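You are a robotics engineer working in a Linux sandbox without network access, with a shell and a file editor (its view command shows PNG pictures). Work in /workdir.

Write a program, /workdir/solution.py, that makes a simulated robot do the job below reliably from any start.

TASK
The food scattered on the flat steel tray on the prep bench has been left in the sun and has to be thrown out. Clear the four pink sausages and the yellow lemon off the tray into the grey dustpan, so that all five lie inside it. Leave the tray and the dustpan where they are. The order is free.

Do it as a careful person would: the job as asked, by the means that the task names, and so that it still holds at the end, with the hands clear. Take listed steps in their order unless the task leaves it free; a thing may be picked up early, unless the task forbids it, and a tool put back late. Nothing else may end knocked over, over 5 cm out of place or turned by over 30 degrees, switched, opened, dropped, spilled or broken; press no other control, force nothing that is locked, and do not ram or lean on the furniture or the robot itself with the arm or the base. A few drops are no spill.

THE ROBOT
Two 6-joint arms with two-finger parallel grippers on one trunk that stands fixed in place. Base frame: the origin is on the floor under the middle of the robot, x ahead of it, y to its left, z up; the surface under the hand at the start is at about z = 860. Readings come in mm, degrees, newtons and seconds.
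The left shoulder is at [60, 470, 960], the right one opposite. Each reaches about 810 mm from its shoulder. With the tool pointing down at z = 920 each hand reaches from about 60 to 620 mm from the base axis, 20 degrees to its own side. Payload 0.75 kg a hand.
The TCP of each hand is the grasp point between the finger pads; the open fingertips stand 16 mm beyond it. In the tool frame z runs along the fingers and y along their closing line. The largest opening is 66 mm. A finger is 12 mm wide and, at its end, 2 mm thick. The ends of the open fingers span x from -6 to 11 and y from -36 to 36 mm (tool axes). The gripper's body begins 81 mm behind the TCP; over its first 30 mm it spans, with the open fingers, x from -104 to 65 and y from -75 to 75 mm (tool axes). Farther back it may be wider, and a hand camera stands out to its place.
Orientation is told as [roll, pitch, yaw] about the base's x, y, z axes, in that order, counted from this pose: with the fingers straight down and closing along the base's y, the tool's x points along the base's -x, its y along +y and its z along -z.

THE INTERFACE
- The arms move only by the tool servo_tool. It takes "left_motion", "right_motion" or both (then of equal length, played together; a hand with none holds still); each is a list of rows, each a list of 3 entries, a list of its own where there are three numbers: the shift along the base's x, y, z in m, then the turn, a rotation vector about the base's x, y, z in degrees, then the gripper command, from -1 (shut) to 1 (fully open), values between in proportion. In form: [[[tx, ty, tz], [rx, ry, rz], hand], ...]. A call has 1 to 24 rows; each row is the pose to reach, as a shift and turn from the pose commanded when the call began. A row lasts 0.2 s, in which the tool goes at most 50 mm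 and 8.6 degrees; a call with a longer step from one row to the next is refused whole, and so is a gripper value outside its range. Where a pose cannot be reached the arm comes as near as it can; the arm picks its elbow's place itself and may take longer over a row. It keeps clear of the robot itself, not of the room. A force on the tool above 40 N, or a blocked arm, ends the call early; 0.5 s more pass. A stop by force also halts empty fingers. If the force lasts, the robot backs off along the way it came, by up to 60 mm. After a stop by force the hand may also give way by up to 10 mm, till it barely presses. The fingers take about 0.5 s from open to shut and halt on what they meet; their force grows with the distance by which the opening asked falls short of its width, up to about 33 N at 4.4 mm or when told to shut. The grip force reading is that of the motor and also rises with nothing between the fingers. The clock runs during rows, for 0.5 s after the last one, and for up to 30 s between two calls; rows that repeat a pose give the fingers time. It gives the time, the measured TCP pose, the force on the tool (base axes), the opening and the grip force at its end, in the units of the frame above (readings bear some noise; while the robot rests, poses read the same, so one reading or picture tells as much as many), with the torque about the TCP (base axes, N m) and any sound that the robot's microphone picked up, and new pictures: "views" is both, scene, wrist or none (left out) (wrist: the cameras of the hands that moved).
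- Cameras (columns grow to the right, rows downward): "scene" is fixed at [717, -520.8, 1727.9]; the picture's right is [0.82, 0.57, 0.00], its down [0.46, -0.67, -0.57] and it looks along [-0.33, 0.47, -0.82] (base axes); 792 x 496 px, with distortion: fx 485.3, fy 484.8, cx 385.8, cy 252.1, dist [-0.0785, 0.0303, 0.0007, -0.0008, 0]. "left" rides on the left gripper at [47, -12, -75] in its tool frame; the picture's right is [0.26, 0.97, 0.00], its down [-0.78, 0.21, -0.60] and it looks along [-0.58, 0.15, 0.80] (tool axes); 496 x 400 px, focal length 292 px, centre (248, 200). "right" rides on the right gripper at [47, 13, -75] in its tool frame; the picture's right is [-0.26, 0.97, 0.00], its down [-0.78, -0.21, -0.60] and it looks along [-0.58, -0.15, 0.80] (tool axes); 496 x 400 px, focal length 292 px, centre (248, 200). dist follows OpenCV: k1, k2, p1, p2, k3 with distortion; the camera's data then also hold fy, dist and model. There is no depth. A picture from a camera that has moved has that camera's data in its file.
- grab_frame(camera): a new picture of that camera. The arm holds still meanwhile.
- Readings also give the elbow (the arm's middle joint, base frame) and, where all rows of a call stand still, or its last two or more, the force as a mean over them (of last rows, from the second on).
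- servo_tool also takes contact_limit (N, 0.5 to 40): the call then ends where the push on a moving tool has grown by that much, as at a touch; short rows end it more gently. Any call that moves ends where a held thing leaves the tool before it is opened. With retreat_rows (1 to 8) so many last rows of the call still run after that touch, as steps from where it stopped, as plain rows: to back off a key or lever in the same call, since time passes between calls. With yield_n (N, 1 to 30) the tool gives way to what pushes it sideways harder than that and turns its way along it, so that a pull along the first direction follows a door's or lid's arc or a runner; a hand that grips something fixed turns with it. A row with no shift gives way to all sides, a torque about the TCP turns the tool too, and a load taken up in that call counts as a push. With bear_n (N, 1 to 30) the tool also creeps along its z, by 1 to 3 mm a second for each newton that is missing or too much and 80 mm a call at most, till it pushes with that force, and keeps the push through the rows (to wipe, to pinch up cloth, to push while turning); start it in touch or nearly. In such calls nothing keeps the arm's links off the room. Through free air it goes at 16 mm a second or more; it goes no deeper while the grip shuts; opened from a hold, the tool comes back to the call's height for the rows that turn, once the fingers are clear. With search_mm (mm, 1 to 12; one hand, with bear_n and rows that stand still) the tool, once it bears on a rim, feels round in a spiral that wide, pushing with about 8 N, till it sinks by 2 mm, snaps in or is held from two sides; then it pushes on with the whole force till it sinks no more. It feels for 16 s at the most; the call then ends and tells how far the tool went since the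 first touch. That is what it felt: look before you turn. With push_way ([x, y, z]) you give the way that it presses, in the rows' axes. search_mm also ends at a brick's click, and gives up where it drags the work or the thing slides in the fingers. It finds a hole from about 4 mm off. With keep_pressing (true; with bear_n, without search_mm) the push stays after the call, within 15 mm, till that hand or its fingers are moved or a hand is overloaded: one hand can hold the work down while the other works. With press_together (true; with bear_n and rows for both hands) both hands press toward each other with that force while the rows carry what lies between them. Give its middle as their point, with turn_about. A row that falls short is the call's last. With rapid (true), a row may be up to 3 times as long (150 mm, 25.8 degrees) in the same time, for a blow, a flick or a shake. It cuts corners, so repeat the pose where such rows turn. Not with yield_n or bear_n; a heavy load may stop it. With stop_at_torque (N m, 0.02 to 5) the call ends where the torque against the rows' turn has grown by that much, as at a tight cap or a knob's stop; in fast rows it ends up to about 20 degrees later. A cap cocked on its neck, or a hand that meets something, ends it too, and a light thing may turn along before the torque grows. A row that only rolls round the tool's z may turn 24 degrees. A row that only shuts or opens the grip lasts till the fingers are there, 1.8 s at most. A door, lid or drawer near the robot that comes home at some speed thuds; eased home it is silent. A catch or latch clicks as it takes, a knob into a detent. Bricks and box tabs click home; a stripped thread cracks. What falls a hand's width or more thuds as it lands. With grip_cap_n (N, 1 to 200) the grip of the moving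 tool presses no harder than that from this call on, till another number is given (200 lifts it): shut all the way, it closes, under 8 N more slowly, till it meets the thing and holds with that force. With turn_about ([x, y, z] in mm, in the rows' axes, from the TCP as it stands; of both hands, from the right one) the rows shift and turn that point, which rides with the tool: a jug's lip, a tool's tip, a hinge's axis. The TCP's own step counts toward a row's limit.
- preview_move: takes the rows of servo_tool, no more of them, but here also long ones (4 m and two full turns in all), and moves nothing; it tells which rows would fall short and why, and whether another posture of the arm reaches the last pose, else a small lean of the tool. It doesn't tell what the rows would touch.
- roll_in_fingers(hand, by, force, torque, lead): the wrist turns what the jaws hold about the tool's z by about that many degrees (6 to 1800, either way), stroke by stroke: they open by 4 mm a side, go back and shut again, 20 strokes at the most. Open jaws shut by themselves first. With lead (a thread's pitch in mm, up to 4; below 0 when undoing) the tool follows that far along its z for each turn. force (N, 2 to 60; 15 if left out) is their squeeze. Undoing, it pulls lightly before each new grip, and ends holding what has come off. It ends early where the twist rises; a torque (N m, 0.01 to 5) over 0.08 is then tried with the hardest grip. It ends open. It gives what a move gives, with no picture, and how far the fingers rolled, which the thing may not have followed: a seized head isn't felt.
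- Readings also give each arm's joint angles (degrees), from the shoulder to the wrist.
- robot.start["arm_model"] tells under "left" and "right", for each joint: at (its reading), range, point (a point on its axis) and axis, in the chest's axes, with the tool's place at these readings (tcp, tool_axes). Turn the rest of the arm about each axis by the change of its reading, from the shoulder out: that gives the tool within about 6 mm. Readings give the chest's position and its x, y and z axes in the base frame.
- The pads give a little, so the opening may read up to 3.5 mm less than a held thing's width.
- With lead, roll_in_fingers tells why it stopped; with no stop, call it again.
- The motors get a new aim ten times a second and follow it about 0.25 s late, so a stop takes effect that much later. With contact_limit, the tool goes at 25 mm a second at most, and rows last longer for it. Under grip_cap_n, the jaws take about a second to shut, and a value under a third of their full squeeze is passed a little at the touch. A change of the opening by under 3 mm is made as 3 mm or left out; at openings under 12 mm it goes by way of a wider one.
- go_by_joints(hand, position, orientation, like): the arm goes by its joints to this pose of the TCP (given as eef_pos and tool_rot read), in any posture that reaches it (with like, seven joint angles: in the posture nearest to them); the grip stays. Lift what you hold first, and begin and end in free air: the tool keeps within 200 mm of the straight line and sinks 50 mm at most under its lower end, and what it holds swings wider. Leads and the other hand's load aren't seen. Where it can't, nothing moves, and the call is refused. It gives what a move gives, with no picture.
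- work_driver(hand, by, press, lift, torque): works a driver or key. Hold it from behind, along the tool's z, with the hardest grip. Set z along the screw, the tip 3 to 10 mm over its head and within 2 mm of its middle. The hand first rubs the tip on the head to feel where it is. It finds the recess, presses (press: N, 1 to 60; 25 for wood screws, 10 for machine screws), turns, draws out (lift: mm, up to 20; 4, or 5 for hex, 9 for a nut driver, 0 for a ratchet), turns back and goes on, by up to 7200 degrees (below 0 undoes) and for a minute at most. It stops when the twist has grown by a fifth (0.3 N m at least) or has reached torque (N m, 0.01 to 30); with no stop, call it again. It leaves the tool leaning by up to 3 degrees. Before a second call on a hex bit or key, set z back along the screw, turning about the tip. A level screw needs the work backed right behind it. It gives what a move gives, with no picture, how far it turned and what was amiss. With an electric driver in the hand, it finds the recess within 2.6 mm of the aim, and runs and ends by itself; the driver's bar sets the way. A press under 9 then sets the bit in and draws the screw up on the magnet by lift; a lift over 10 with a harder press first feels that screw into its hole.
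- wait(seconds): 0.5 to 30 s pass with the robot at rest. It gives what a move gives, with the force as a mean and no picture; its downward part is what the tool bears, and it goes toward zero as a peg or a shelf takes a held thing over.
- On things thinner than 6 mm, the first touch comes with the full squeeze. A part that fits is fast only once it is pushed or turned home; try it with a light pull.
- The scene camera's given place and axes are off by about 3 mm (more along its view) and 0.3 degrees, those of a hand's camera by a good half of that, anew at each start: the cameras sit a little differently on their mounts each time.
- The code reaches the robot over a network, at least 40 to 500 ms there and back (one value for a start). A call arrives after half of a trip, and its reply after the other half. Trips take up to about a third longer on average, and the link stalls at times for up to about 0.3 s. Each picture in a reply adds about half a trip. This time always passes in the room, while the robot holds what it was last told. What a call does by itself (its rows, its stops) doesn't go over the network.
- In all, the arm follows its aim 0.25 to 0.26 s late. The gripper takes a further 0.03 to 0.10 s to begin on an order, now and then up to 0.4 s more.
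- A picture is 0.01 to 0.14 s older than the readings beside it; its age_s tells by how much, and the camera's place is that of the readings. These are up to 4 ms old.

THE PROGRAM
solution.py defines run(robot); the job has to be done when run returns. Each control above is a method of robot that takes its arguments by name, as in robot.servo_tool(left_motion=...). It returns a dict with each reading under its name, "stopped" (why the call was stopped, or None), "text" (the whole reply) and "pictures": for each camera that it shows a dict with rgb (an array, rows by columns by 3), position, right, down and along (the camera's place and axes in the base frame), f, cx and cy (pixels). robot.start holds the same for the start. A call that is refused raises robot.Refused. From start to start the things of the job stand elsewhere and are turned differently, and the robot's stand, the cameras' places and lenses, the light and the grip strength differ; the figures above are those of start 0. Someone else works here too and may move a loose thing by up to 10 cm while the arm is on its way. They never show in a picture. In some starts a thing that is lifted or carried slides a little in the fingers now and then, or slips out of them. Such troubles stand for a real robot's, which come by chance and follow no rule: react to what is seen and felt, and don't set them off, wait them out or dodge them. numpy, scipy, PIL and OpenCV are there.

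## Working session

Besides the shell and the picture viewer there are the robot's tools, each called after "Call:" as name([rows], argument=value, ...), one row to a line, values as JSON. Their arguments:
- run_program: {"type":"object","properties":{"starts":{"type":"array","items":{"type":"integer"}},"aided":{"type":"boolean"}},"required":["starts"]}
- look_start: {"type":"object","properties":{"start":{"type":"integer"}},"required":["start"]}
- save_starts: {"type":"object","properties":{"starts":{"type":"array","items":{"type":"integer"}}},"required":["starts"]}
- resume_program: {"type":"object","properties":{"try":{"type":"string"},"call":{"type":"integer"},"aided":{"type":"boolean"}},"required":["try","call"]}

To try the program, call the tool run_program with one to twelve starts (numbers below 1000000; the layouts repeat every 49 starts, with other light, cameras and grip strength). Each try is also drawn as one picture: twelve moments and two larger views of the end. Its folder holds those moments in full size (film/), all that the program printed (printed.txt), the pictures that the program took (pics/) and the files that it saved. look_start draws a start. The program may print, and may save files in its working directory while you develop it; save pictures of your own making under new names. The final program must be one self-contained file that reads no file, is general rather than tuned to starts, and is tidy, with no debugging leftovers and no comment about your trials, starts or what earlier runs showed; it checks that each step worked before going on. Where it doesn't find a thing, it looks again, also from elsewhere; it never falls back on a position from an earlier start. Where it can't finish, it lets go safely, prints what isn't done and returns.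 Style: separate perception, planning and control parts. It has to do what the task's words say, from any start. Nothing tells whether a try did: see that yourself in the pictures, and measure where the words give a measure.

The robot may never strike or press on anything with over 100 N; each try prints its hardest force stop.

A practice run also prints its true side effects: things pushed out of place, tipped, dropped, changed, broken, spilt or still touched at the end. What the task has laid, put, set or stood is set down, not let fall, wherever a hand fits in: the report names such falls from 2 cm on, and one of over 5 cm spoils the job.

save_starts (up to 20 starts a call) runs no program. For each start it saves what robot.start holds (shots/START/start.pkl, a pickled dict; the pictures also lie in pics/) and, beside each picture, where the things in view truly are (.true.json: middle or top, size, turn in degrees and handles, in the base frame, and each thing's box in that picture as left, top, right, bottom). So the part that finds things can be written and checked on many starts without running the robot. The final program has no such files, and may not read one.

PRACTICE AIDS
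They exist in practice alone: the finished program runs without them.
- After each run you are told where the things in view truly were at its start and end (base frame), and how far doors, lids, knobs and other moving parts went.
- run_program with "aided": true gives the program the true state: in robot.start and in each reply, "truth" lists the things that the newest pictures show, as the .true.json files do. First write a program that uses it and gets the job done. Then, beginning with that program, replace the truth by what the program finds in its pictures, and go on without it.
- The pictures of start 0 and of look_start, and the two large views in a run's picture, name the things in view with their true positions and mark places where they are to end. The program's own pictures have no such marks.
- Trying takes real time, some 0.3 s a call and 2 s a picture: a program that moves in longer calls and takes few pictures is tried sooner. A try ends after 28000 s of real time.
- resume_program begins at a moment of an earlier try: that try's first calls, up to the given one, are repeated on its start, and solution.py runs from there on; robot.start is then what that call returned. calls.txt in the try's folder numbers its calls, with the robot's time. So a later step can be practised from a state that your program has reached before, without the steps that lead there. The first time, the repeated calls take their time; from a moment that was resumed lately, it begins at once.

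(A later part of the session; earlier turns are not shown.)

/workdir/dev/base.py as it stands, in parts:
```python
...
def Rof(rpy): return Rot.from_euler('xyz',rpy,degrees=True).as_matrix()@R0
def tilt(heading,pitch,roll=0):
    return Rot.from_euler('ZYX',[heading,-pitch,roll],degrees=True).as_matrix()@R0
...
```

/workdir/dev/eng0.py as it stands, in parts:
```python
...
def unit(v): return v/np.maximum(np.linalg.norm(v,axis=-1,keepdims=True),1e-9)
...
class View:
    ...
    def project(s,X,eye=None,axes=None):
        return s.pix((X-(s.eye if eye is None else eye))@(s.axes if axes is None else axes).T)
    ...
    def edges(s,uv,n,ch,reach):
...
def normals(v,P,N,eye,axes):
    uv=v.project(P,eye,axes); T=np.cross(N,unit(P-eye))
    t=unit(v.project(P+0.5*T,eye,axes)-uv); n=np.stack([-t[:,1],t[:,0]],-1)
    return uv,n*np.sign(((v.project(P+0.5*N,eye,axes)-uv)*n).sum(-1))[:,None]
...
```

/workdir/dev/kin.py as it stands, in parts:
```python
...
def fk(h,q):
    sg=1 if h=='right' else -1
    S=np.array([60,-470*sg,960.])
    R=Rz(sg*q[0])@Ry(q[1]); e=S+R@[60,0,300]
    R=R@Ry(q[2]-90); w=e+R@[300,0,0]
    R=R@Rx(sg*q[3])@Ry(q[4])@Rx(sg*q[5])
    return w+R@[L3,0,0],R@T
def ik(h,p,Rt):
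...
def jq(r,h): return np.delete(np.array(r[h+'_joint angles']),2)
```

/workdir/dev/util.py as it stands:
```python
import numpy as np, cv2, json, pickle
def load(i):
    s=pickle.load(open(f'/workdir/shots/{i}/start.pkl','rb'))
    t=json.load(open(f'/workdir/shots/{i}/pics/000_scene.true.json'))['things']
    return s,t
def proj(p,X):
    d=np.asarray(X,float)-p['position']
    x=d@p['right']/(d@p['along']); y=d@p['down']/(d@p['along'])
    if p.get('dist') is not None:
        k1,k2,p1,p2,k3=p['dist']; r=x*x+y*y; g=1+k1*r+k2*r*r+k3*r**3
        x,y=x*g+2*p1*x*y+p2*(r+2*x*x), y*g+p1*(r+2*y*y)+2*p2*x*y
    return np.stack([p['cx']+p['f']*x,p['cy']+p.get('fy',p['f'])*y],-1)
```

View /workdir/dev/m0.png

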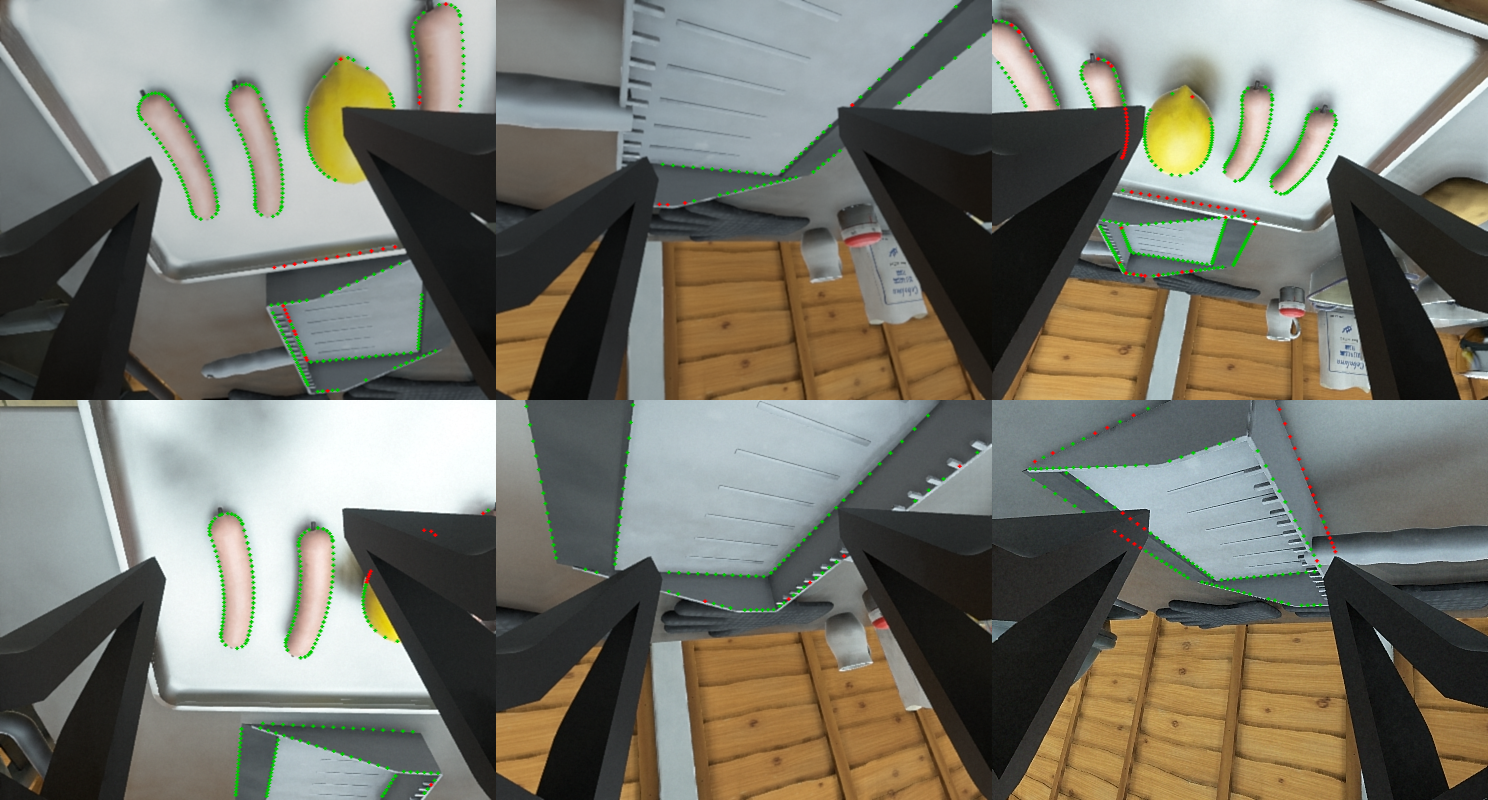

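```bash
cd /workdir/dev; cat > an4.py <<'E'
import pickle,numpy as np
from kin import *; from base import Rof
np.set_printoptions(precision=1,suppress=True,linewidth=200)
p,V=pickle.load(open('ba.pkl','rb'))
def jac(h,q):
    p0,R0=fk(h,q);J=[]
    for e in np.eye(6):
        p1,R1=fk(h,q+0.01*e);J.append(np.r_[p1-p0,Rot.from_matrix(R1@R0.T).as_rotvec(degrees=True)]/0.01)
    return np.array(J).T
if __name__=='__main__':
  for run,tcp,x,r,q,sd in V:
    if run==7 and r['hand']=='left' or run==2: continue
    h=r['hand'];qq=jq(r,h);R=Rof(r[h+'_tool_rot'])
    if sd[:3].max()>4.5: continue
    print(run,h[0],qq.round(0),'x',x,'tool',x[:3]@R,x[3:]@R,'dq',np.linalg.solve(jac(h,qq),x),round(q,2))
E
python3 an4.py
```

```text
0 r [62. 21. 60.  0. 99. 62.] x [ 6.5 -3.3 -0.9 -2.9 -0.9 -0.6] tool [-6.5 -3.3  0.9] [ 3.  -0.9  0.5] dq [ 0.   1.9 -2.8 -2.2  3.1  0.2] 0.93
0 r [61. 21. 71.  0. 87. 61.] x [ 6.5 -3.2 -0.7 -3.1 -0.9 -0.1] tool [-6.5 -3.2  0.7] [ 3.1 -0.9  0.1] dq [ 0.1  1.8 -2.7 -2.2  3.1  0.3] 0.89
0 r [58. 12. 88.  0. 82. 43.] x [ 6.3 -3.8 -0.6 -2.9 -0.6  0. ] tool [-5.1 -5.3  0.6] [2.9 0.2 0. ] dq [-0.   1.5 -1.9 -2.1  2.6  0.3] 0.92
0 r [ 78.  11.  87. -20.  78.  81.] x [ 8.5 -2.6  0.3 -2.5 -1.9 -0.5] tool [-8.1 -2.6  2.6] [ 2.5 -1.9 -0.4] dq [-0.1  1.3 -1.5 -2.3  2.3 -0.1] 0.85
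0 r [ 79.  12.  94. -25.  55.  87.] x [ 9.  -2.4 -1.2 -2.1 -2.  -0.4] tool [-7.7 -3.6  4.1] [ 2.1 -1.7 -1.1] dq [-0.2  1.  -1.1 -2.1  1.9 -0.1] 0.77
0 r [ 81.   3. 114. -39.  63.  99.] x [ 9.8 -1.4  2.8 -1.7 -2.5 -0.3] tool [-9.6 -1.5  3.3] [ 1.6 -2.4 -0.7] dq [-0.3  1.  -0.8 -2.5  1.6  0.2] 0.7
0 r [ 64.  -4. 104.  -7.  67.  30.] x [ 6.7 -3.8 -1.8 -2.8 -0.8 -0. ] tool [-2.7 -7.   2.5] [ 2.7  0.9 -0.6] dq [-0.2  1.3 -1.2 -2.   2.1  0. ] 0.78
0 r [ 49.  11.  81.   1.  88. -21.] x [ 4.4 -3.6 -1.6 -3.  -0.1 -0.1] tool [ 1.9 -5.4  1.5] [1.1 2.8 0.2] dq [ 0.2  1.5 -1.9 -2.   2.5  0.5] 0.81
0 r [ 66.  10.  91. -10.  58.  88.] x [ 7.1 -3.4 -2.7 -2.6 -1.2 -0.1] tool [-7.2 -2.1  3.6] [ 2.  -1.8 -1. ] dq [-0.1  1.2 -1.3 -2.1  2.1  0. ] 0.9
0 r [ 38.  37.  38.   1. 106.   0.] x [ 2.1 -2.9 -2.  -2.7  0.5 -0.8] tool [ 0.1 -3.6  1.9] [1.8 2.  0.9] dq [ 0.3  2.6 -4.3 -1.8  3.7  0.7] 0.84
0 r [38. 38. 46.  1. 82. -0.] x [ 2.  -3.1 -4.5 -2.5  0.3 -0.3] tool [ 1.3 -3.8  4.3] [ 1.8  1.8 -0.1] dq [ 0.3  1.8 -2.6 -1.9  2.6  0.5] 0.74
0 r [38. 38. 48.  1. 68. -1.] x [ 1.2 -3.2 -3.4 -2.5  0.7 -0.2] tool [ 2.3 -3.3  2.6] [ 1.5  2.1 -0.4] dq [ 0.2  1.7 -3.1 -1.8  3.4  0.5] 0.82
0 r [ 33.  32.  60.  18.  64. -34.] x [ 0.4 -0.8 -8.5 -2.   0.9  0.6] tool [ 4.6 -1.   7.1] [-0.2  2.2 -0.5] dq [ 0.2  1.6 -1.8 -1.4  2.   0.3] 0.8
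0 r [38. 26. 71.  1. 60. -1.] x [ 3.5 -1.3 -7.5 -2.3  0.2  0.2] tool [ 1.2 -3.3  7.7] [ 1.5  1.5 -0.8] dq [ 0.2  1.6 -1.6 -1.9  1.5  0.4] 0.79
0 l [ 64.  31.  44.   0. 104.  64.] x [-0.5 -1.  -1.3  1.2 -2.1  0.9] tool [ 0.5 -1.   1.3] [-1.2 -2.1 -0.9] dq [ 1.1  0.3 -0.3 -2.5  0.1  1.3] 0.91
0 l [63. 31. 57.  0. 92. 63.] x [ 0.4 -0.8 -1.4  1.3 -2.2  0.4] tool [-0.4 -0.8  1.4] [-1.3 -2.2 -0.4] dq [ 1.   0.4 -0.3 -2.5  0.1  1.3] 0.91
0 l [60. 19. 78.  0. 85. 45.] x [ 1.3 -0.6 -1.2  1.1 -2.2  0.1] tool [-1.4 -0.2  1.2] [-1.7 -1.8 -0.2] dq [ 1.   0.2 -0.1 -2.5 -0.2  1.4] 0.93
0 l [ 79.  19.  76. -20.  81.  81.] x [-0.6 -2.3  0.5  0.5 -2.5  0.2] tool [ 0.4 -2.4 -0.7] [-0.5 -2.5  0. ] dq [ 1.2  0.5 -0.3 -2.6  0.3  1.6] 0.86
0 l [ 80.  20.  82. -25.  59.  86.] x [-1.2 -3.   0.9  0.3 -2.2 -0.1] tool [ 0.7 -3.2 -0.5] [-0.2 -2.1  0.8] dq [ 1.1  0.5 -0.4 -2.7  0.4  1.6] 0.82
0 l [ 82.  10. 105. -38.  66.  98.] x [ 0.8 -4.   1.6 -0.2 -2.3 -0.5] tool [-1.6 -4.  -0.9] [ 0.4 -2.3  0.3] dq [ 0.9  0.5 -0.1 -2.6  0.1  1.7] 0.71
0 l [66.  3. 96. -8. 69. 33.] x [ 1.2 -1.8 -1.2  0.6 -2.5  0. ] tool [-1.6 -0.8  1.6] [-1.9 -1.6  0.4] dq [ 1.3  0.2  0.2 -2.9 -0.6  1.9] 0.85
0 l [ 52.  18.  72.   1.  92. -17.] x [ 0.5 -1.3 -2.5  1.1 -2.3  0.3] tool [-1.4  0.1  2.5] [-2.5  0.2 -0.4] dq [ 1.2 -0.1  0.6 -2.5 -1.1  1.5] 0.87
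0 l [ 68.  17.  80. -10.  62.  90.] x [-0.1 -2.  -0.1  0.8 -2.   0.1] tool [ 0.8 -1.7  0.6] [-0.1 -2.   0.7] dq [ 1.   0.4 -0.4 -2.7  0.2  1.6] 0.92
0 l [ 40.  37.  39.   1. 105.  -0.] x [-0.7  0.3 -2.4  1.3 -1.9  0.7] tool [ 0.7 -0.2  2.4] [-2.2 -0.6 -0.7] dq [ 0.9 -1.4  3.  -2.3 -2.2  1. ] 0.92
0 l [40. 37. 46.  1. 82. -1.] x [-0.5 -0.4 -1.2  1.  -1.6  0.5] tool [ 0.4 -0.6  1.1] [-1.9 -0.6  0. ] dq [ 0.8 -0.8  1.7 -2.1 -1.5  1. ] 0.86
0 l [40. 39. 48.  1. 69. -1.] x [-1.8 -1.3 -0.5  0.9 -1.6  0.4] tool [ 0.7 -2.1  0.3] [-1.7 -0.7  0.4] dq [ 0.9 -0.9  1.9 -2.2 -1.7  1.2] 0.84
0 l [40. 39. 53.  2. 54. -1.] x [-2.4 -1.6 -0.1  0.6 -1.6  0.1] tool [ 0.7 -2.8 -0.3] [-1.3 -0.8  0.8] dq [ 0.8 -0.9  1.9 -2.1 -1.9  1.1] 0.92
0 l [ 36.  32.  59.  18.  64. -35.] x [-2.4 -1.5 -3.9  0.8 -1.6  0.3] tool [ 1.6 -2.7  3.7] [-1.7  0.1  0.6] dq [ 0.9 -1.   2.3 -1.8 -2.4  0.5] 0.81
0 l [40. 25. 72.  2. 60. -1.] x [-0.6 -1.7 -0.8  0.8 -1.7  0. ] tool [-0.3 -1.7  1.1] [-1.6 -0.8  0.7] dq [ 0.9 -0.4  0.9 -2.2 -1.4  1.2] 0.85
7 r [ 64.  34.  39.   0. 106.  64.] x [ 2.9  1.6 -1.4  1.3  0.6 -2.7] tool [-2.9  1.6  1.4] [-1.3  0.6  2.8] dq [-0.6 -0.4  0.9  1.1 -1.5  2.4] 0.87
7 r [64. 34. 54.  0. 93. 64.] x [ 2.4  2.4 -1.7  1.   0.4 -2.9] tool [-2.4  2.4  1.6] [-1.1  0.5  2.9] dq [-0.5  0.2  0.   0.9 -0.9  2.4] 0.91
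7 r [62. 21. 75.  0. 86. 47.] x [ 2.4  2.9 -2.8  1.3  0.4 -3. ] tool [-3.1  2.2  2.7] [-1.4  0.1  3. ] dq [-0.5  0.1  0.3  1.  -1.4  2.4] 0.91
7 r [ 79.  21.  72. -20.  82.  80.] x [ 2.3  1.9 -1.5  1.9  0.8 -2.5] tool [-1.6  1.9  2.2] [-0.9  0.8  3.1] dq [-0.6 -0.1  0.2  1.  -1.2  2.4] 0.89
7 r [ 80.  22.  80. -24.  60.  86.] x [ 2.6  1.9 -0.7  2.3  1.4 -2.5] tool [-2.1  1.3  2.2] [-1.   0.5  3.5] dq [-0.6 -0.1  0.4  0.8 -1.5  2.6] 0.82
7 r [ 82.  12. 102. -38.  66.  98.] x [ 2.4  1.  -2.6  2.   0.7 -2.3] tool [-0.5  1.1  3.5] [-0.3  0.8  3. ] dq [-0.7  0.2 -0.1  0.7 -0.9  2.3] 0.74
7 r [67.  5. 95. -8. 69. 33.] x [ 1.1  3.3 -1.   2.   1.  -2.9] tool [-2.5  2.   1.6] [-1.5 -0.4  3.3] dq [-0.5 -0.   0.3  1.2 -1.4  2.4] 0.84
7 r [ 54.  19.  70.   1.  92. -16.] x [ 0.4  3.6 -2.   1.8  0.7 -2.8] tool [-3.5  0.9  2. ] [-1.2 -1.5  2.8] dq [-0.5 -0.1  0.6  1.6 -1.5  2.3] 0.76
7 r [ 69.  19.  78. -10.  62.  90.] x [ 2.9  0.9 -0.8  1.9  1.3 -2.7] tool [-2.2  1.3  1.8] [-0.9  0.8  3.4] dq [-0.7 -0.2  0.5  1.1 -1.3  2.3] 0.87
7 r [ 40.  37.  38.   1. 105.  -0.] x [ 1.8  3.2 -3.5  1.6  0.  -2.7] tool [-3.5  1.2  3.5] [-1.2 -1.1  2.7] dq [-0.3 -0.5  1.5  1.2 -2.1  2.7] 0.93
7 r [40. 39. 48.  1. 68. -1.] x [ 2.5  2.3 -0.3  2.6  0.7 -2.5] tool [-3.   0.1  1.7] [-1.1 -1.3  3.3] dq [-0.4 -0.2  0.8  1.4 -1.8  2.4] 0.92
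7 r [40. 39. 54.  2. 53. -1.] x [ 2.7  1.5  1.5  2.9  0.9 -2.4] tool [-3.4 -0.6  0.5] [-1.  -1.2  3.6] dq [-0.4 -0.1  0.4  1.6 -1.5  2.2] 0.89
7 r [ 46.  35.  58. -18.  64.  39.] x [ 3.   0.6 -0.3  2.8  0.4 -2.3] tool [-2.6  0.   1.7] [-1.4 -0.2  3.4] dq [-0.6 -0.2  0.4  1.3 -1.4  2.3] 0.95
7 r [ 35.  32.  60.  17.  63. -34.] x [ 1.4  3.1  0.1  2.4  1.  -2.8] tool [-3.  -0.   1.6] [-0.3 -1.8  3.3] dq [-0.2 -0.3  1.   1.6 -1.9  2.2] 0.9
7 r [40. 40. 58.  2. 38. -2.] x [ 2.7  0.7  2.5  3.3  1.1 -2.2] tool [-3.6 -1.2 -0.1] [-0.8 -1.4  3.8] dq [-0.4 -0.2  0.5  1.8 -1.6  2.1] 0.92
```

```bash
cd /workdir; cat > dev/e4.py <<'E'
def run(robot):
    np.set_printoptions(precision=1,suppress=True,linewidth=200)
    s=robot.start; log=[s]
    cmd={h:[np.array(s[h+'_eef_pos']),Rof(s[h+'_tool_rot'])] for h in('left','right')}
    def go(h,p,R,g=1,views='wrist',hold=1,**kw):
        pc,Rc=cmd[h]
        d=np.array(p,float)-pc; rv=Rot.from_matrix(R@Rc.T).as_rotvec(degrees=True)
        n=int(max(1,np.ceil(np.linalg.norm(d)/35),np.ceil(np.linalg.norm(rv)/7)))
        rows=[[list(d*k/n/1000),list(rv*k/n),g] for k in list(range(1,n+1))+[n]*hold]
        r=robot.servo_tool(**{h+'_motion':rows,'views':views},**kw); cmd[h]=[np.array(p,float),R]
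        r['hand']=h;r['cmd']=cmd[h];log.append(r)
        print(h,g,r['t'],r[h+'_gripper_width'],r[h+'_finger_force'],r['stopped'])
    for h,o,sg in(('right','left',1),('left','right',-1)):
        go(o,[250,330*sg,1120],tilt(0,0),1,'none')
        for g in (1,0.6,0.3,0,-0.3,-0.6,-1,0,1): go(h,[420,-160*sg,1000],tilt(40*sg,-25),g)
    h='right'
    go('left',[250,330,1120],tilt(0,0),1,'none')
    go(h,[400,-330,1150],tilt(0,30),1,'none')
    for rl in (0,45,90,135,90,0,-45,-90,-135):
        go(h,[600,-400,1300],tilt(0,90)@Rot.from_euler('z',rl,degrees=True).as_matrix(),1,'scene')
    pickle.dump(log,open('log.pkl','wb'))
E
cat dev/base.py dev/kin.py dev/e4.py > solution.py; cd dev; python3 - <<'E'
from util import *; from base import Rof
np.set_printoptions(precision=3,suppress=True,linewidth=200)
for i in range(8):
    s,_=load(i)
    for h in('left','right'):
        p=s['pictures'][h];R=Rof(s[h+'_tool_rot'])
        print(h,((p['position']-s[h+'_eef_pos'])@R).round(1),p['along']@R,p['right']@R,p['f'],end=' ')
    print()
E
```

```text
left [ 46.2 -13.2 -74.9] [-0.575  0.152  0.804] [0.256 0.967 0.   ] 292.3 right [ 47.2  12.1 -75.6] [-0.575 -0.154  0.804] [-0.257  0.967  0.001] 292.3 
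left [ 48.3 -12.4 -74.8] [-0.578  0.153  0.802] [0.257 0.966 0.001] 292.3 right [ 47.1  12.7 -75.6] [-0.578 -0.153  0.802] [-0.256  0.967 -0.   ] 292.3 
left [ 48.2 -11.7 -74.6] [-0.577  0.154  0.802] [ 0.256  0.967 -0.001] 292.3 right [ 47.   12.7 -75.5] [-0.577 -0.152  0.803] [-0.256  0.966 -0.002] 292.3 
left [ 48.1 -12.2 -74.6] [-0.576  0.152  0.803] [0.256 0.967 0.001] 292.3 right [ 47.2  12.7 -75.5] [-0.578 -0.153  0.802] [-0.256  0.967 -0.   ] 292.3 
left [ 46.6 -13.4 -74.7] [-0.578  0.154  0.801] [ 0.255  0.967 -0.002] 292.3 right [ 47.5  12.2 -75.5] [-0.578 -0.153  0.802] [-0.256  0.967 -0.001] 292.3 
left [ 46.5 -13.5 -74.9] [-0.576  0.152  0.803] [ 0.254  0.967 -0.   ] 292.3 right [ 47.4  12.2 -75.3] [-0.576 -0.152  0.803] [-0.257  0.966 -0.001] 292.3 
left [ 45.7 -12.6 -74.6] [-0.576  0.153  0.803] [ 0.256  0.967 -0.001] 292.3 right [ 47.   12.2 -75.6] [-0.577 -0.152  0.803] [-0.257  0.966 -0.002] 292.3 
left [ 47.4 -11.4 -74.6] [-0.577  0.152  0.802] [0.256 0.967 0.001] 292.3 right [ 47.1  12.7 -75.4] [-0.577 -0.154  0.802] [-0.255  0.967  0.002] 292.3 
```

Call:
run_program(starts=[0])

```text
start 0: the program ran to its end; ended at 72 s after 31 calls; force stops 1, the hardest at 40 N; side effects: none; picture: runs/006_start0/film.png
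truly, at the start (base frame, mm): lemon middle [340.0, -15.0, 892.0], turned 0.0 degrees; dustpan middle [635.0, -61.0, 892.0], turned 93.0 degrees; sausage middle [350.0, -140.0, 876.0], turned 2.0 degrees; sausage middle [360.0, -80.0, 876.0], turned -2.0 degrees; sausage middle [345.0, 45.0, 876.0], turned 2.0 degrees; sausage middle [350.0, 100.0, 876.0], turned 0.0 degrees; steel tray middle [350.0, -20.0, 870.0], turned -90.0 degrees; potato middle [370.0, 280.0, 886.0], turned 0.0 degrees
truly, at the end (base frame, mm): lemon middle [340.0, -15.0, 892.0], turned 0.0 degrees; dustpan middle [635.0, -61.0, 892.0], turned 93.0 degrees; sausage middle [350.0, -140.0, 876.0], turned 2.0 degrees; sausage middle [360.0, -80.0, 876.0], turned -2.0 degrees; sausage middle [345.0, 45.0, 876.0], turned 2.0 degrees; sausage middle [350.0, 100.0, 876.0], turned 0.0 degrees; potato middle [370.0, 280.0, 886.0], turned 0.0 degrees; serving spoon middle [330.0, 700.0, 871.0], turned -90.0 degrees; berry bowl middle [570.0, 485.0, 894.0], turned -90.0 degrees; small enamel baking dish middle [625.0, 325.0, 890.0], turned 0.0 degrees
truly, parts that move: middle bench drawer slides from 0 (shut) to 360 (open) mm: 0 at the start, 0 to 0 on the way, 0 at the end
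left 1 2.4 66.0 0.0 None
right 1 5.1 66.0 0.2 stopped in row 8 (right hand): the force on the tool passed its limit at 40 N (the readings are from after the stop); the commanded pose is now the measured one
right 0.6 6.9 53.0 0.0 None
right 0.3 8.5 43.0 0.1 None
right 0 10.3 33.0 0.0 None
right -0.3 12.2 23.0 0.0 None
right -0.6 14.2 13.0 0.0 None
right -1 15.8 0.0 25.9 None
right 0 17.6 33.0 0.0 None
right 1 19.4 66.0 0.0 None
right 1 22.4 66.0 0.1 None
left 1 25.0 66.0 0.2 None
left 0.6 26.8 53.0 0.1 None
left 0.3 28.7 43.0 0.1 None
left 0 30.5 33.0 0.0 None
left -0.3 32.3 23.0 0.0 None
left -0.6 34.1 13.0 0.1 None
left -1 35.9 0.0 26.1 None
left 0 37.8 33.0 0.1 None
left 1 39.6 66.0 0.1 None
left 1 42.6 66.0 0.1 None
right 1 44.8 66.0 0.1 None
right 1 47.8 66.0 0.1 None
right 1 50.6 66.0 0.1 None
right 1 53.6 66.0 0.0 None
right 1 55.9 66.0 0.0 None
right 1 58.7 66.0 0.0 None
right 1 62.7 66.0 0.0 None
right 1 65.6 66.0 0.1 None
right 1 68.5 66.0 0.0 None
right 1 71.3 66.0 0.0 None
```

```bash
cd /workdir/dev; python3 - <<'E'
from util import *; from base import Rof
log=pickle.load(open('/workdir/runs/006_start0/log.pkl','rb'))
ims=[]
for r in log[1:]:
    p=r.get('pictures') or {}
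    if 'right' in p and r['right_gripper_width'] in(66,33,13) and len(ims)<3: ims.append(p['right']['rgb'][...,::-1])
out=[]
for im in ims:
    im=np.clip((im/255.)**0.5*330,0,255).astype(np.uint8).copy()
    for x in range(0,496,50): cv2.line(im,(x,0),(x,400),(0,0,255),1)
    for y in range(0,400,50): cv2.line(im,(0,y),(496,y),(0,0,255),1)
    out.append(im)
top=np.hstack(out);out=[]
for r in log[1:]:
    p=r.get('pictures') or {}
    if 'scene' in p:
        R=Rof(r['right_tool_rot']);c=proj(p['scene'],np.array(r['right_eef_pos'])-60*R[:,2])
        im=cv2.getRectSubPix(p['scene']['rgb'][...,::-1].copy(),(297,297),tuple(c))
        out.append(np.clip((im/255.)**0.6*300,0,255).astype(np.uint8))
out.append(out[0]*0)
bot=np.vstack([np.hstack(out[:5]),np.hstack(out[5:])])
cv2.imwrite('m0.png',np.vstack([top[:,:1485],bot]))
E
```

```text
(no output)
```

View /workdir/dev/m0.png

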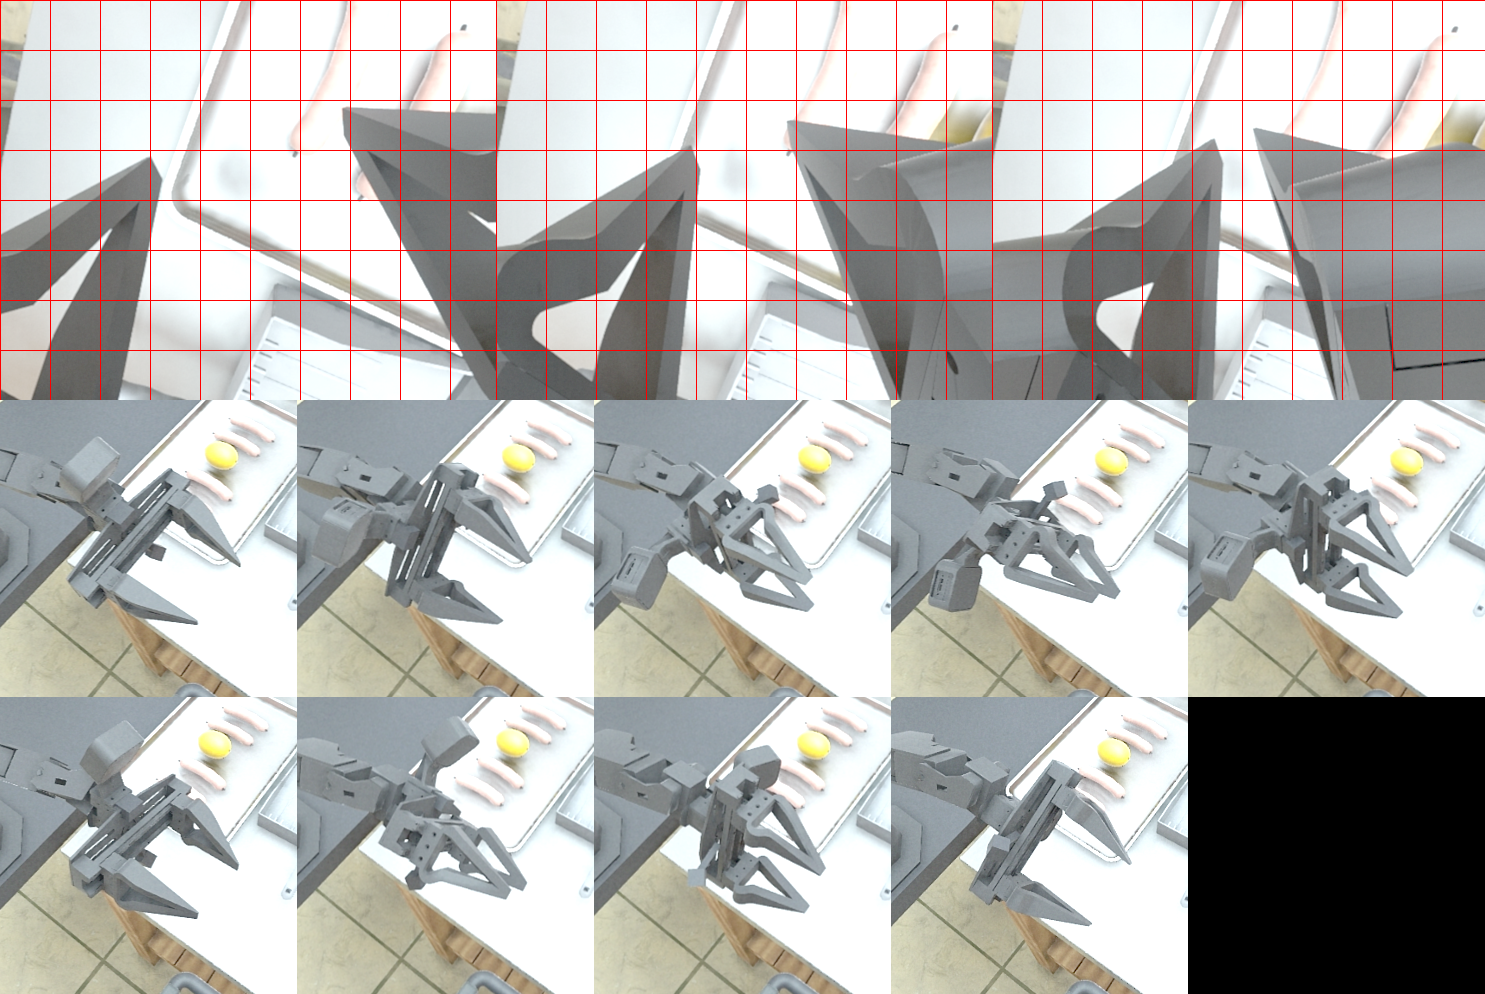

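```bash
cd /workdir/dev; cat > fing.py <<'E'
from eng0 import *; from util import load; from base import Rof
import pickle
from scipy.optimize import least_squares
np.set_printoptions(precision=2,suppress=True,linewidth=200)
log=pickle.load(open('/workdir/runs/006_start0/log.pkl','rb'))
def toolview(r,h):
    v=View(r['pictures'][h],False);R=Rof(r[h+'_tool_rot']);v.eye=(v.eye-r[h+'_eef_pos'])@R;v.axes=v.axes@R;return v
V=[]
for r in log[1:]:
    h=r['hand']
    if h in (r.get('pictures') or {}) and r[h+'_gripper_width']>20: V.append((0,h,toolview(r,h),r[h+'_gripper_width']))
for i in range(30):
    s,_=load(i)
    for h in('left','right'): V.append((i,h,toolview(s,h),66.))
v=V[0][2]
for uv in((343,108),(344,135),(150,157),(161,180)):
    d=np.r_[(np.array(uv)-v.c)/v.f,1]@v.axes;print(v.eye+d*(16-v.eye[2])/d[2])
def lines(p,w,n=14):
    A=[p[0],p[1],p[2]];C=[p[3],p[4],-15];B=[p[5],p[6],p[7]];D=[p[8],p[9],-25];E=[p[0],p[6],p[7]]
    P=[];T=[];N=[]
    for sg in(-1,1):
        f=lambda X:np.array([X[0],sg*(w/2+X[1]),X[2]])
        for a,b,out,m in((A,C,[1,0,0],n),(B,D,[-1,-sg,0],n),(E,B,[0,-sg,1],4)):
            a,b=f(a),f(b);P.append(np.linspace(a,b,m+2)[1:-1]);T.append(np.tile(unit(b-a),(m,1)));N.append(np.tile(out,(m,1)))
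    return np.vstack(P),np.vstack(T),np.vstack(N)
def meas(v,p,w,m,reach):
    P,T,N=lines(p,w);eye=v.eye+m;n=unit(np.cross(T,eye-P));n*=np.sign((n*N).sum(-1))[:,None]
    uv,n2=normals(v,P,n,eye,v.axes);off,st=v.edges(uv,n2,np.zeros(len(uv),int),reach)
    return uv+off[:,None]*n2,n2,np.clip((st-0.15)/0.5,0,1)
keys=sorted({(i,h) for i,h,_,_ in V});M=np.zeros((len(keys),3))
p=np.array([7,1,16,19,9,-3,0,16,-18,0.])
for reach in(20,12,8,5,4,3):
    ms=[meas(v,p,w,M[keys.index((i,h))],reach) for i,h,v,w in V]
    def res(z):
        p=z[:10];M=z[10:].reshape(-1,3);out=[M.ravel()/1.5]
        for (i,h,v,w),(t,n,wt) in zip(V,ms):
            uv=v.project(lines(p,w)[0],v.eye+M[keys.index((i,h))],v.axes);out.append(((uv-t)*n).sum(-1)*wt)
        return np.concatenate(out)
    from scipy.sparse import lil_matrix
    n0=M.size;S=lil_matrix((n0+len(V)*64,10+n0));S[n0:,:10]=1
    for j in range(n0): S[j,10+j]=1
    for j,(i,h,v,w) in enumerate(V): k=keys.index((i,h));S[n0+j*64:n0+j*64+64,10+3*k:13+3*k]=1
    r=least_squares(res,np.r_[p,M.ravel()],jac_sparsity=S,loss='cauchy',f_scale=reach/4,max_nfev=15);p=r.x[:10];M=r.x[10:].reshape(-1,3)
    print(p,np.median(abs(r.fun)),M.std(0),M.mean(0))
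for h in('left','right'):
    e=np.array([[v.eye for i2,h2,v,w in V if (i2,h2)==k][0] for k in keys if k[1]==h]);m=np.array([M[j] for j,k in enumerate(keys) if k[1]==h])
    print(h,'given',e.mean(0),e.std(0),'fit',(e+m).mean(0),(e+m).std(0),m.std(0))
out=[]
for j in(0,3,9):
    i,h,v,w=V[j];im=v.rgb[...,::-1].copy();im=np.clip((im/255.)**0.5*300,0,255).astype(np.uint8)
    for u in v.project(lines(p,w)[0],v.eye+M[keys.index((i,h))],v.axes): cv2.circle(im,tuple(int(round(a*8)) for a in u),10,(0,0,255),-1,cv2.LINE_AA,3)
    out.append(im)
cv2.imwrite('m0.png',np.hstack(out))
E
time python3 fing.py
```

```text
[ 9.2  33.14 16.  ]
[-0.13 32.83 16.  ]
[  8.92 -33.53  16.  ]
[ -0.88 -33.88  16.  ]
[  8.52   1.32  16.74  16.47   9.55  -0.86   0.16  16.91 -16.72   3.89] 1.1281718805245209 [0.59 0.49 0.2 ] [-0.08 -0.04 -0.01]
[  8.2    1.06  16.66  16.11  11.51  -0.9   -0.1   15.88 -17.4    4.33] 0.6706668798640795 [1.   0.92 0.33] [-0.04  0.01  0.01]
[  8.43   1.23  16.73  15.76  11.85  -0.93  -0.13  15.84 -17.18   4.41] 0.5025235008127727 [1.02 0.96 0.35] [-0.04  0.02  0.01]
[  8.36   1.4   16.79  15.66  12.27  -0.93  -0.13  15.82 -16.91   4.3 ] 0.4317845565119064 [1.03 0.99 0.38] [-0.04  0.03  0.01]
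[  8.27   1.61  16.87  15.57  12.54  -0.95  -0.12  15.82 -16.73   4.24] 0.36698413957711185 [1.04 1.01 0.41] [-0.04  0.03  0.  ]
[  8.22   1.79  16.89  15.49  12.86  -0.98  -0.1   15.84 -16.59   4.17] 0.3151923096639797 [1.05 1.03 0.44] [-0.03  0.04  0.  ]
left given [ 47.21 -12.31 -74.71] [0.79 0.86 0.19] fit [ 47.25 -12.4  -74.79] [0.92 0.86 0.5 ] [1.04 1.01 0.49]
right given [ 47.09  12.5  -75.54] [0.23 0.19 0.15] fit [ 46.99  12.68 -75.45] [1.08 1.03 0.41] [1.05 1.02 0.38]
real	0m19.439s
user	0m18.977s
sys	0m0.416s
```

View /workdir/dev/m0.png

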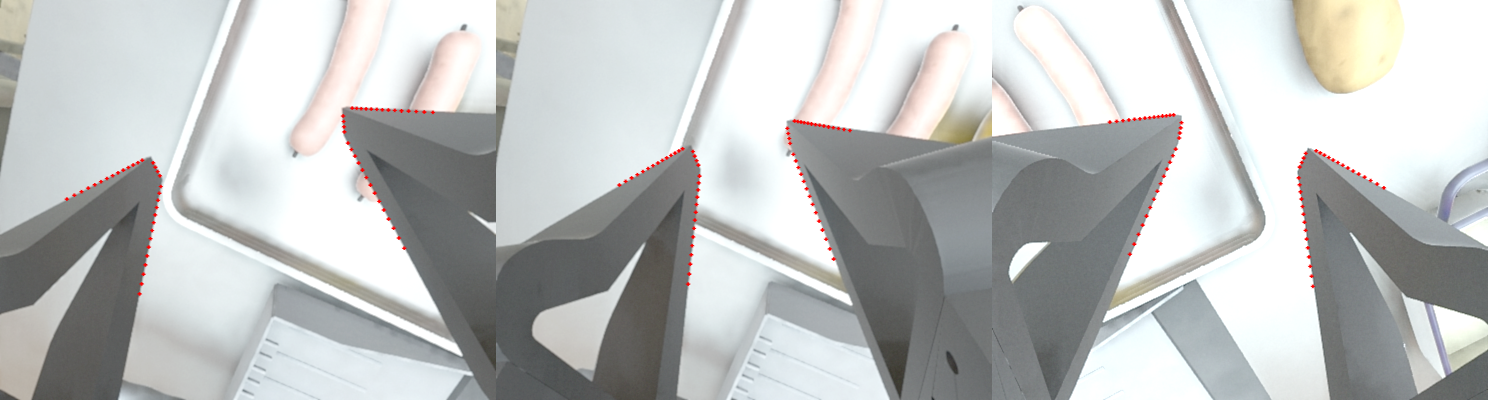

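```bash
cd /workdir/dev; cat > plan0.py <<'E'
import numpy as np, json, sys, time
from scipy.spatial.transform import Rotation as Rot
R0=np.diag([-1.,1,-1])
SH={'left':np.array([60,470,960.]),'right':np.array([60,-470,960.])}
def rotz(a): c,s=np.cos(a),np.sin(a); return np.array([[c,-s,0],[s,c,0],[0,0,1]])
def gripper(h,w):
    P=[]
    for d in(0,14,28,42,56,72):
        for x in(-1-0.39*d,9+0.25*d):
            for sg in(-1,1): P.append([x,sg*(w/2+min(2+0.33*d,22)),16-d])
    for x in(-33,33):
        for y in np.linspace(-75,75,7): P.append([x,y,-81])
    sg=1 if h=='right' else -1
    for x,z in((54,-68),(65,-82),(58,-95)):
        for y in(2,25): P.append([x,sg*y,z])
    return np.array(P)
def panclear(X,pan):
    q=(X-[pan[0],pan[1],860])@rotz(pan[2]);u,v,z=q[...,0],abs(q[...,1]),q[...,2]
    def box(u0,u1,v0,v1,top): return np.sqrt(np.maximum(0,np.maximum(u0-u,u-u1))**2+np.maximum(0,np.maximum(v0-v,v-v1))**2+np.maximum(0,z-top)**2)
    return np.minimum(np.minimum(box(-46,160,118,123,np.interp(u,[6,160],[49,5])),box(-46,-30,0,123,49)),box(-172,-46,0,12,64))
def seg(X,c,a,L):
    d=X-c;t=np.clip(d@a,-L,L);return np.linalg.norm(d-t[...,None]*a,axis=-1)
SHAPE={'s':(47,15,876),'l':(12,29,892)}
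def cands(h,kind,pan,offs,reach,lift):
    L,r,z=SHAPE[kind]
    U,V,A=[a.ravel() for a in np.meshgrid(np.arange(-20,120,7.),np.arange(-105,106,7.),np.radians(np.arange(-60,61,15)))]
    c=np.stack([U,V,0*U],-1)@rotz(pan[2]).T+[pan[0],pan[1],z]
    rad=np.arctan2(*(np.array(pan[:2])-SH[h][:2])[::-1]); al=pan[2]+np.round((rad-pan[2])/np.radians(15))*np.radians(15)+A
    ax=np.stack([np.cos(al),np.sin(al),0*al],-1);body=c[:,None]+np.linspace(-L,L,5)[None,:,None]*ax[:,None]
    cl=(panclear(body,pan)-r).min(1);ub=((body-[pan[0],pan[1],0])@rotz(pan[2]))[...,0]
    cl=np.minimum(cl,(126+6-r-ub).min(1));ok=cl>3;c,al,ax,body,cl=[a[ok] for a in(c,al,ax,body,cl)]
    G=gripper(h,34 if kind=='s' else 66);best=np.full(len(c),-99.);BG=np.zeros((len(c),len(G),3));BP=np.zeros((len(c),4))
    for s in offs if kind=='s' else [0]:
      for ph in range(0,51,5):
        for ps in(-20,-10,0,10,20):
            R=Rot.from_euler('ZXY',np.c_[al,0*al+np.radians(ps),0*al-np.radians(ph)]).as_matrix()@R0
            tcp=c-s*ax+[0,0,lift]-R@np.array([4,0,6. if kind=='s' else 3])
            d=np.linalg.norm(tcp-200*R[:,:,2]-SH[h],axis=-1);i=np.nonzero(d<reach)[0]
            X=tcp[i,None]+G@R[i].transpose(0,2,1)
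            g=np.minimum(panclear(X,pan).min(1),X[:,24:,2].min(1)-865);sc=np.minimum(g,14)-0.1*ph-0.1*abs(ps)-0.08*s
            b=sc>best[i];j=i[b];best[j]=sc[b];BG[j]=X[b];BP[j]=np.c_[0*j+s,0*j+ph,0*j+ps,g[b]]
    ok=(best>-99)&(BP[:,3]>2)
    return dict(h=np.full(ok.sum(),h[0]),c=c[ok],ax=ax[ok],body=body[ok],G=BG[ok],P=BP[ok],cl=np.minimum(cl,BP[:,3])[ok],kind=kind)
def against(C,c,ax,kind):
    L,r,z=SHAPE[kind]
    return np.minimum(seg(C['G'],c,ax,L).min(1)-r,seg(C['body'],c,ax,L).min(1)-r-SHAPE[C['kind']][1]+3)
def merge(cs): return {k:(np.concatenate([c[k] for c in cs]) if k!='kind' else cs[0][k]) for k in cs[0]}
def search(C,order,rng,tries=40):
    best=None
    for thr in(12,10,8,6,4,2):
        for t in range(tries):
            a=rng.uniform(0,6.28);dirn=np.array([np.cos(a),np.sin(a),0]);cl={k:C[k]['cl'].copy() for k in C};seq=[]
            for k in order:
                i=np.nonzero(cl[k]>=thr)[0]
                if not len(i): break
                if k=='l': a=rng.uniform(0,6.28);d=np.array([np.cos(a),np.sin(a),0])
                else: d=dirn
                j=i[((C[k]['body'][i]@d).max(1)+rng.normal(0,1,len(i))).argmin()];seq.append((k,j))
                for k2 in C:
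                    m=cl[k2]>=thr;cl[k2][m]=np.minimum(cl[k2][m],against({a:(b[m] if a in('G','body') else b) for a,b in C[k2].items()},C[k]['c'][j],C[k]['ax'][j],k))
            else: return thr,seq
    return 0,[]
if __name__=='__main__':
  rng=np.random.default_rng(0)
  for i in (0,1,2,3,4,8,9,11,12,14,15,17,19,20,26,27,29):
    t=[x for x in json.load(open(f'../shots/{i}/pics/000_scene.true.json'))['things'] if x['name']=='dustpan'][0]
    pan=(t['centre'][0],t['centre'][1],np.radians(t['yaw']));fl=np.array(t['centre'])+rotz(pan[2])@[38,0,0]
    ds={h:np.linalg.norm((fl-SH[h])[:2]) for h in SH};main=min(ds,key=ds.get);row=[]
    for offs,hs in(([0],[main]),([0],list(SH)),([0,15],[main]),([0,15,30],[main]),([0,15,30],list(SH))):
        C={k:merge([cands(h,k,pan,offs,585,6) for h in hs]) for k in 'sl'}
        row.append((search(C,'lssss',rng)[0],search(C,'ssssl',rng)[0]))
    print(i,main,round(ds[main]),round(max(ds.values())),'A' if (t['yaw']>0)==(main=='right') else 'B',row,flush=True)
E
time python3 plan0.py
```

```text
0 right 727 756 A [(0, 0), (0, 0), (0, 0), (0, 0), (0, 0)]
1 right 739 830 A [(0, 0), (0, 0), (0, 0), (0, 0), (0, 0)]
2 right 737 812 B [(0, 0), (0, 0), (0, 0), (0, 0), (0, 2)]
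3 right 728 767 A [(0, 0), (0, 0), (0, 0), (0, 0), (0, 0)]
4 right 745 771 A [(0, 0), (0, 0), (0, 0), (0, 0), (0, 0)]
8 right 691 851 B [(2, 6), (2, 6), (4, 6), (4, 4), (4, 4)]
9 left 727 821 B [(0, 0), (0, 0), (0, 0), (0, 4), (0, 2)]
11 left 734 769 B [(0, 4), (0, 0), (2, 2), (2, 6), (4, 2)]
12 right 746 797 B [(0, 0), (0, 0), (0, 0), (0, 4), (0, 4)]
14 right 737 786 A [(0, 0), (0, 0), (0, 0), (0, 0), (0, 0)]
15 right 745 870 A [(0, 0), (0, 0), (0, 0), (0, 0), (0, 0)]
17 left 745 764 B [(0, 0), (0, 2), (0, 2), (0, 2), (2, 4)]
19 right 737 820 A [(0, 0), (0, 0), (0, 0), (0, 0), (0, 0)]
20 left 721 848 A [(0, 0), (0, 0), (0, 0), (0, 0), (0, 0)]
26 right 692 828 A [(0, 0), (2, 2), (2, 2), (2, 2), (2, 4)]
27 left 730 807 B [(0, 2), (0, 0), (0, 4), (2, 2), (4, 4)]
29 right 714 771 A [(0, 0), (0, 0), (0, 0), (0, 0), (0, 0)]
real	2m57.909s
user	2m55.372s
sys	0m1.134s
```

```bash
cd /workdir/dev; cat > an5.py <<'E'
import pickle,numpy as np
from kin import *; from base import Rof
import cv2
np.set_printoptions(precision=2,suppress=True,linewidth=200)
rows=[]
for run in(0,2,7):
    log=pickle.load(open(f'/workdir/runs/005_start{run}/log.pkl','rb'));s=log[0]
    prev={h:(np.array(s[h+'_eef_pos']),Rof(s[h+'_tool_rot'])) for h in('left','right')}
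    for r in log[1:]:
        h=r['hand'];p,R=r['cmd'];p0,Ra=prev[h];rv=Rot.from_matrix(R@Ra.T).as_rotvec()
        Q=np.array([ik(h,p0+(p-p0)*k,Rot.from_rotvec(rv*k).as_matrix()@Ra) for k in np.linspace(0,1,30)]);prev[h]=(p,R)
        qr=ik(h,np.array(r[h+'_eef_pos']),Rof(r[h+'_tool_rot']))
        d=np.sign(Q[-1]-Q[-2]);trav=np.array([(d[j]*(Q[-1,j]-Q[:,j]))[::-1][:np.argmax(np.r_[np.diff(Q[::-1,j])*d[j]>0,True])+1].max() for j in range(6)])
        S=np.array([60,470 if h=='left' else -470,960]);w=p-200*R[:,2]
        rows.append((run,h,d*trav,Q[-1]-qr,np.linalg.norm((p-100*R[:,2]-S)[:2]),np.linalg.norm(w-S),np.linalg.norm(r[h+'_contact_force']),Q[-1],R[2,2]))
for run in(0,2,7):
  for h in('left','right'):
    X=[r for r in rows if r[:2]==(run,h)];out=[]
    for j in range(6):
        m=[r for r in X if abs(r[2][j])>3]
        sg=np.sign([r[2][j] for r in m]);e=np.array([r[3][j] for r in m]);L=np.array([r[4] for r in m])/600
        A=np.c_[sg*(L if j==1 else 1),0*sg+1];c=np.linalg.lstsq(A,e,rcond=None)[0];out.append(f'{c[0]:.2f}{c[1]:+.2f}({(e-A@c).std():.2f})')
    print(run,h,*out)
for j in (1,2):
  print(j,sorted([(round(r[4]),int(np.sign(r[2][j])),round(float(r[3][j]),2)) for r in rows if r[:2]==(7,'right') and abs(r[2][j])>3]))
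print(sorted([(round(r[5]),round(r[6]),r[0]) for r in rows if r[5]>570]))
E
python3 an5.py
```

```text
0 left -0.09+0.33(0.26) 1.26-0.09(0.32) 0.55-0.68(0.65) -0.38-0.77(0.89) 0.20-0.09(0.61) 0.00+0.41(0.69)
0 right -0.02+0.31(0.23) 1.02-0.24(0.41) 0.18-0.51(0.55) -0.19-0.61(0.93) 0.04-0.05(0.47) 0.07+0.36(0.70)
2 left -0.06+0.35(0.19) 1.15-0.13(0.34) 0.46-0.47(0.77) -0.26-0.74(0.84) 0.11-0.12(0.76) 0.20+0.39(0.62)
2 right -0.01+0.14(0.19) 1.26-0.17(0.30) 0.54-0.53(0.55) 0.08-0.32(0.76) 0.22-0.02(0.53) 0.18+0.29(0.58)
7 left 0.03+0.11(0.22) 1.17-0.18(0.29) 0.50-0.84(0.73) -0.20-0.36(0.77) 0.00+0.17(0.36) 0.08+0.19(0.62)
7 right -0.06+0.34(0.26) 1.33-0.06(0.36) 0.47-1.09(0.69) -0.23-0.69(0.82) -0.01+0.18(0.43) 0.05+0.40(0.66)
1 [(236, -1, -0.22), (382, -1, -1.02), (406, -1, -0.72), (457, -1, -0.88), (458, 1, 0.84), (477, 1, 1.08), (510, 1, 1.85), (518, -1, -1.62), (520, 1, 0.73), (557, -1, -1.49), (609, 1, 0.83)]
2 [(236, 1, 0.41), (382, 1, 0.14), (402, -1, -1.29), (406, 1, -0.61), (457, 1, -0.95), (458, -1, -1.08), (477, -1, -1.51), (499, 1, -1.18), (510, -1, -3.39), (514, 1, -1.53), (518, 1, -0.47), (520, -1, -1.2), (554, 1, -0.75), (555, -1, -0.67), (593, 1, -0.63), (609, -1, -1.75)]
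[(576, 5, 2), (576, 5, 2), (576, 7, 7), (576, 8, 7), (576, 10, 0), (576, 12, 0), (577, 5, 0), (577, 10, 7), (577, 11, 2), (577, 13, 2), (577, 16, 7), (577, 20, 0), (582, 29, 2), (584, 28, 0), (591, 28, 2), (591, 30, 7), (591, 31, 0), (591, 31, 7), (591, 33, 0), (591, 33, 2), (592, 28, 7)]
```

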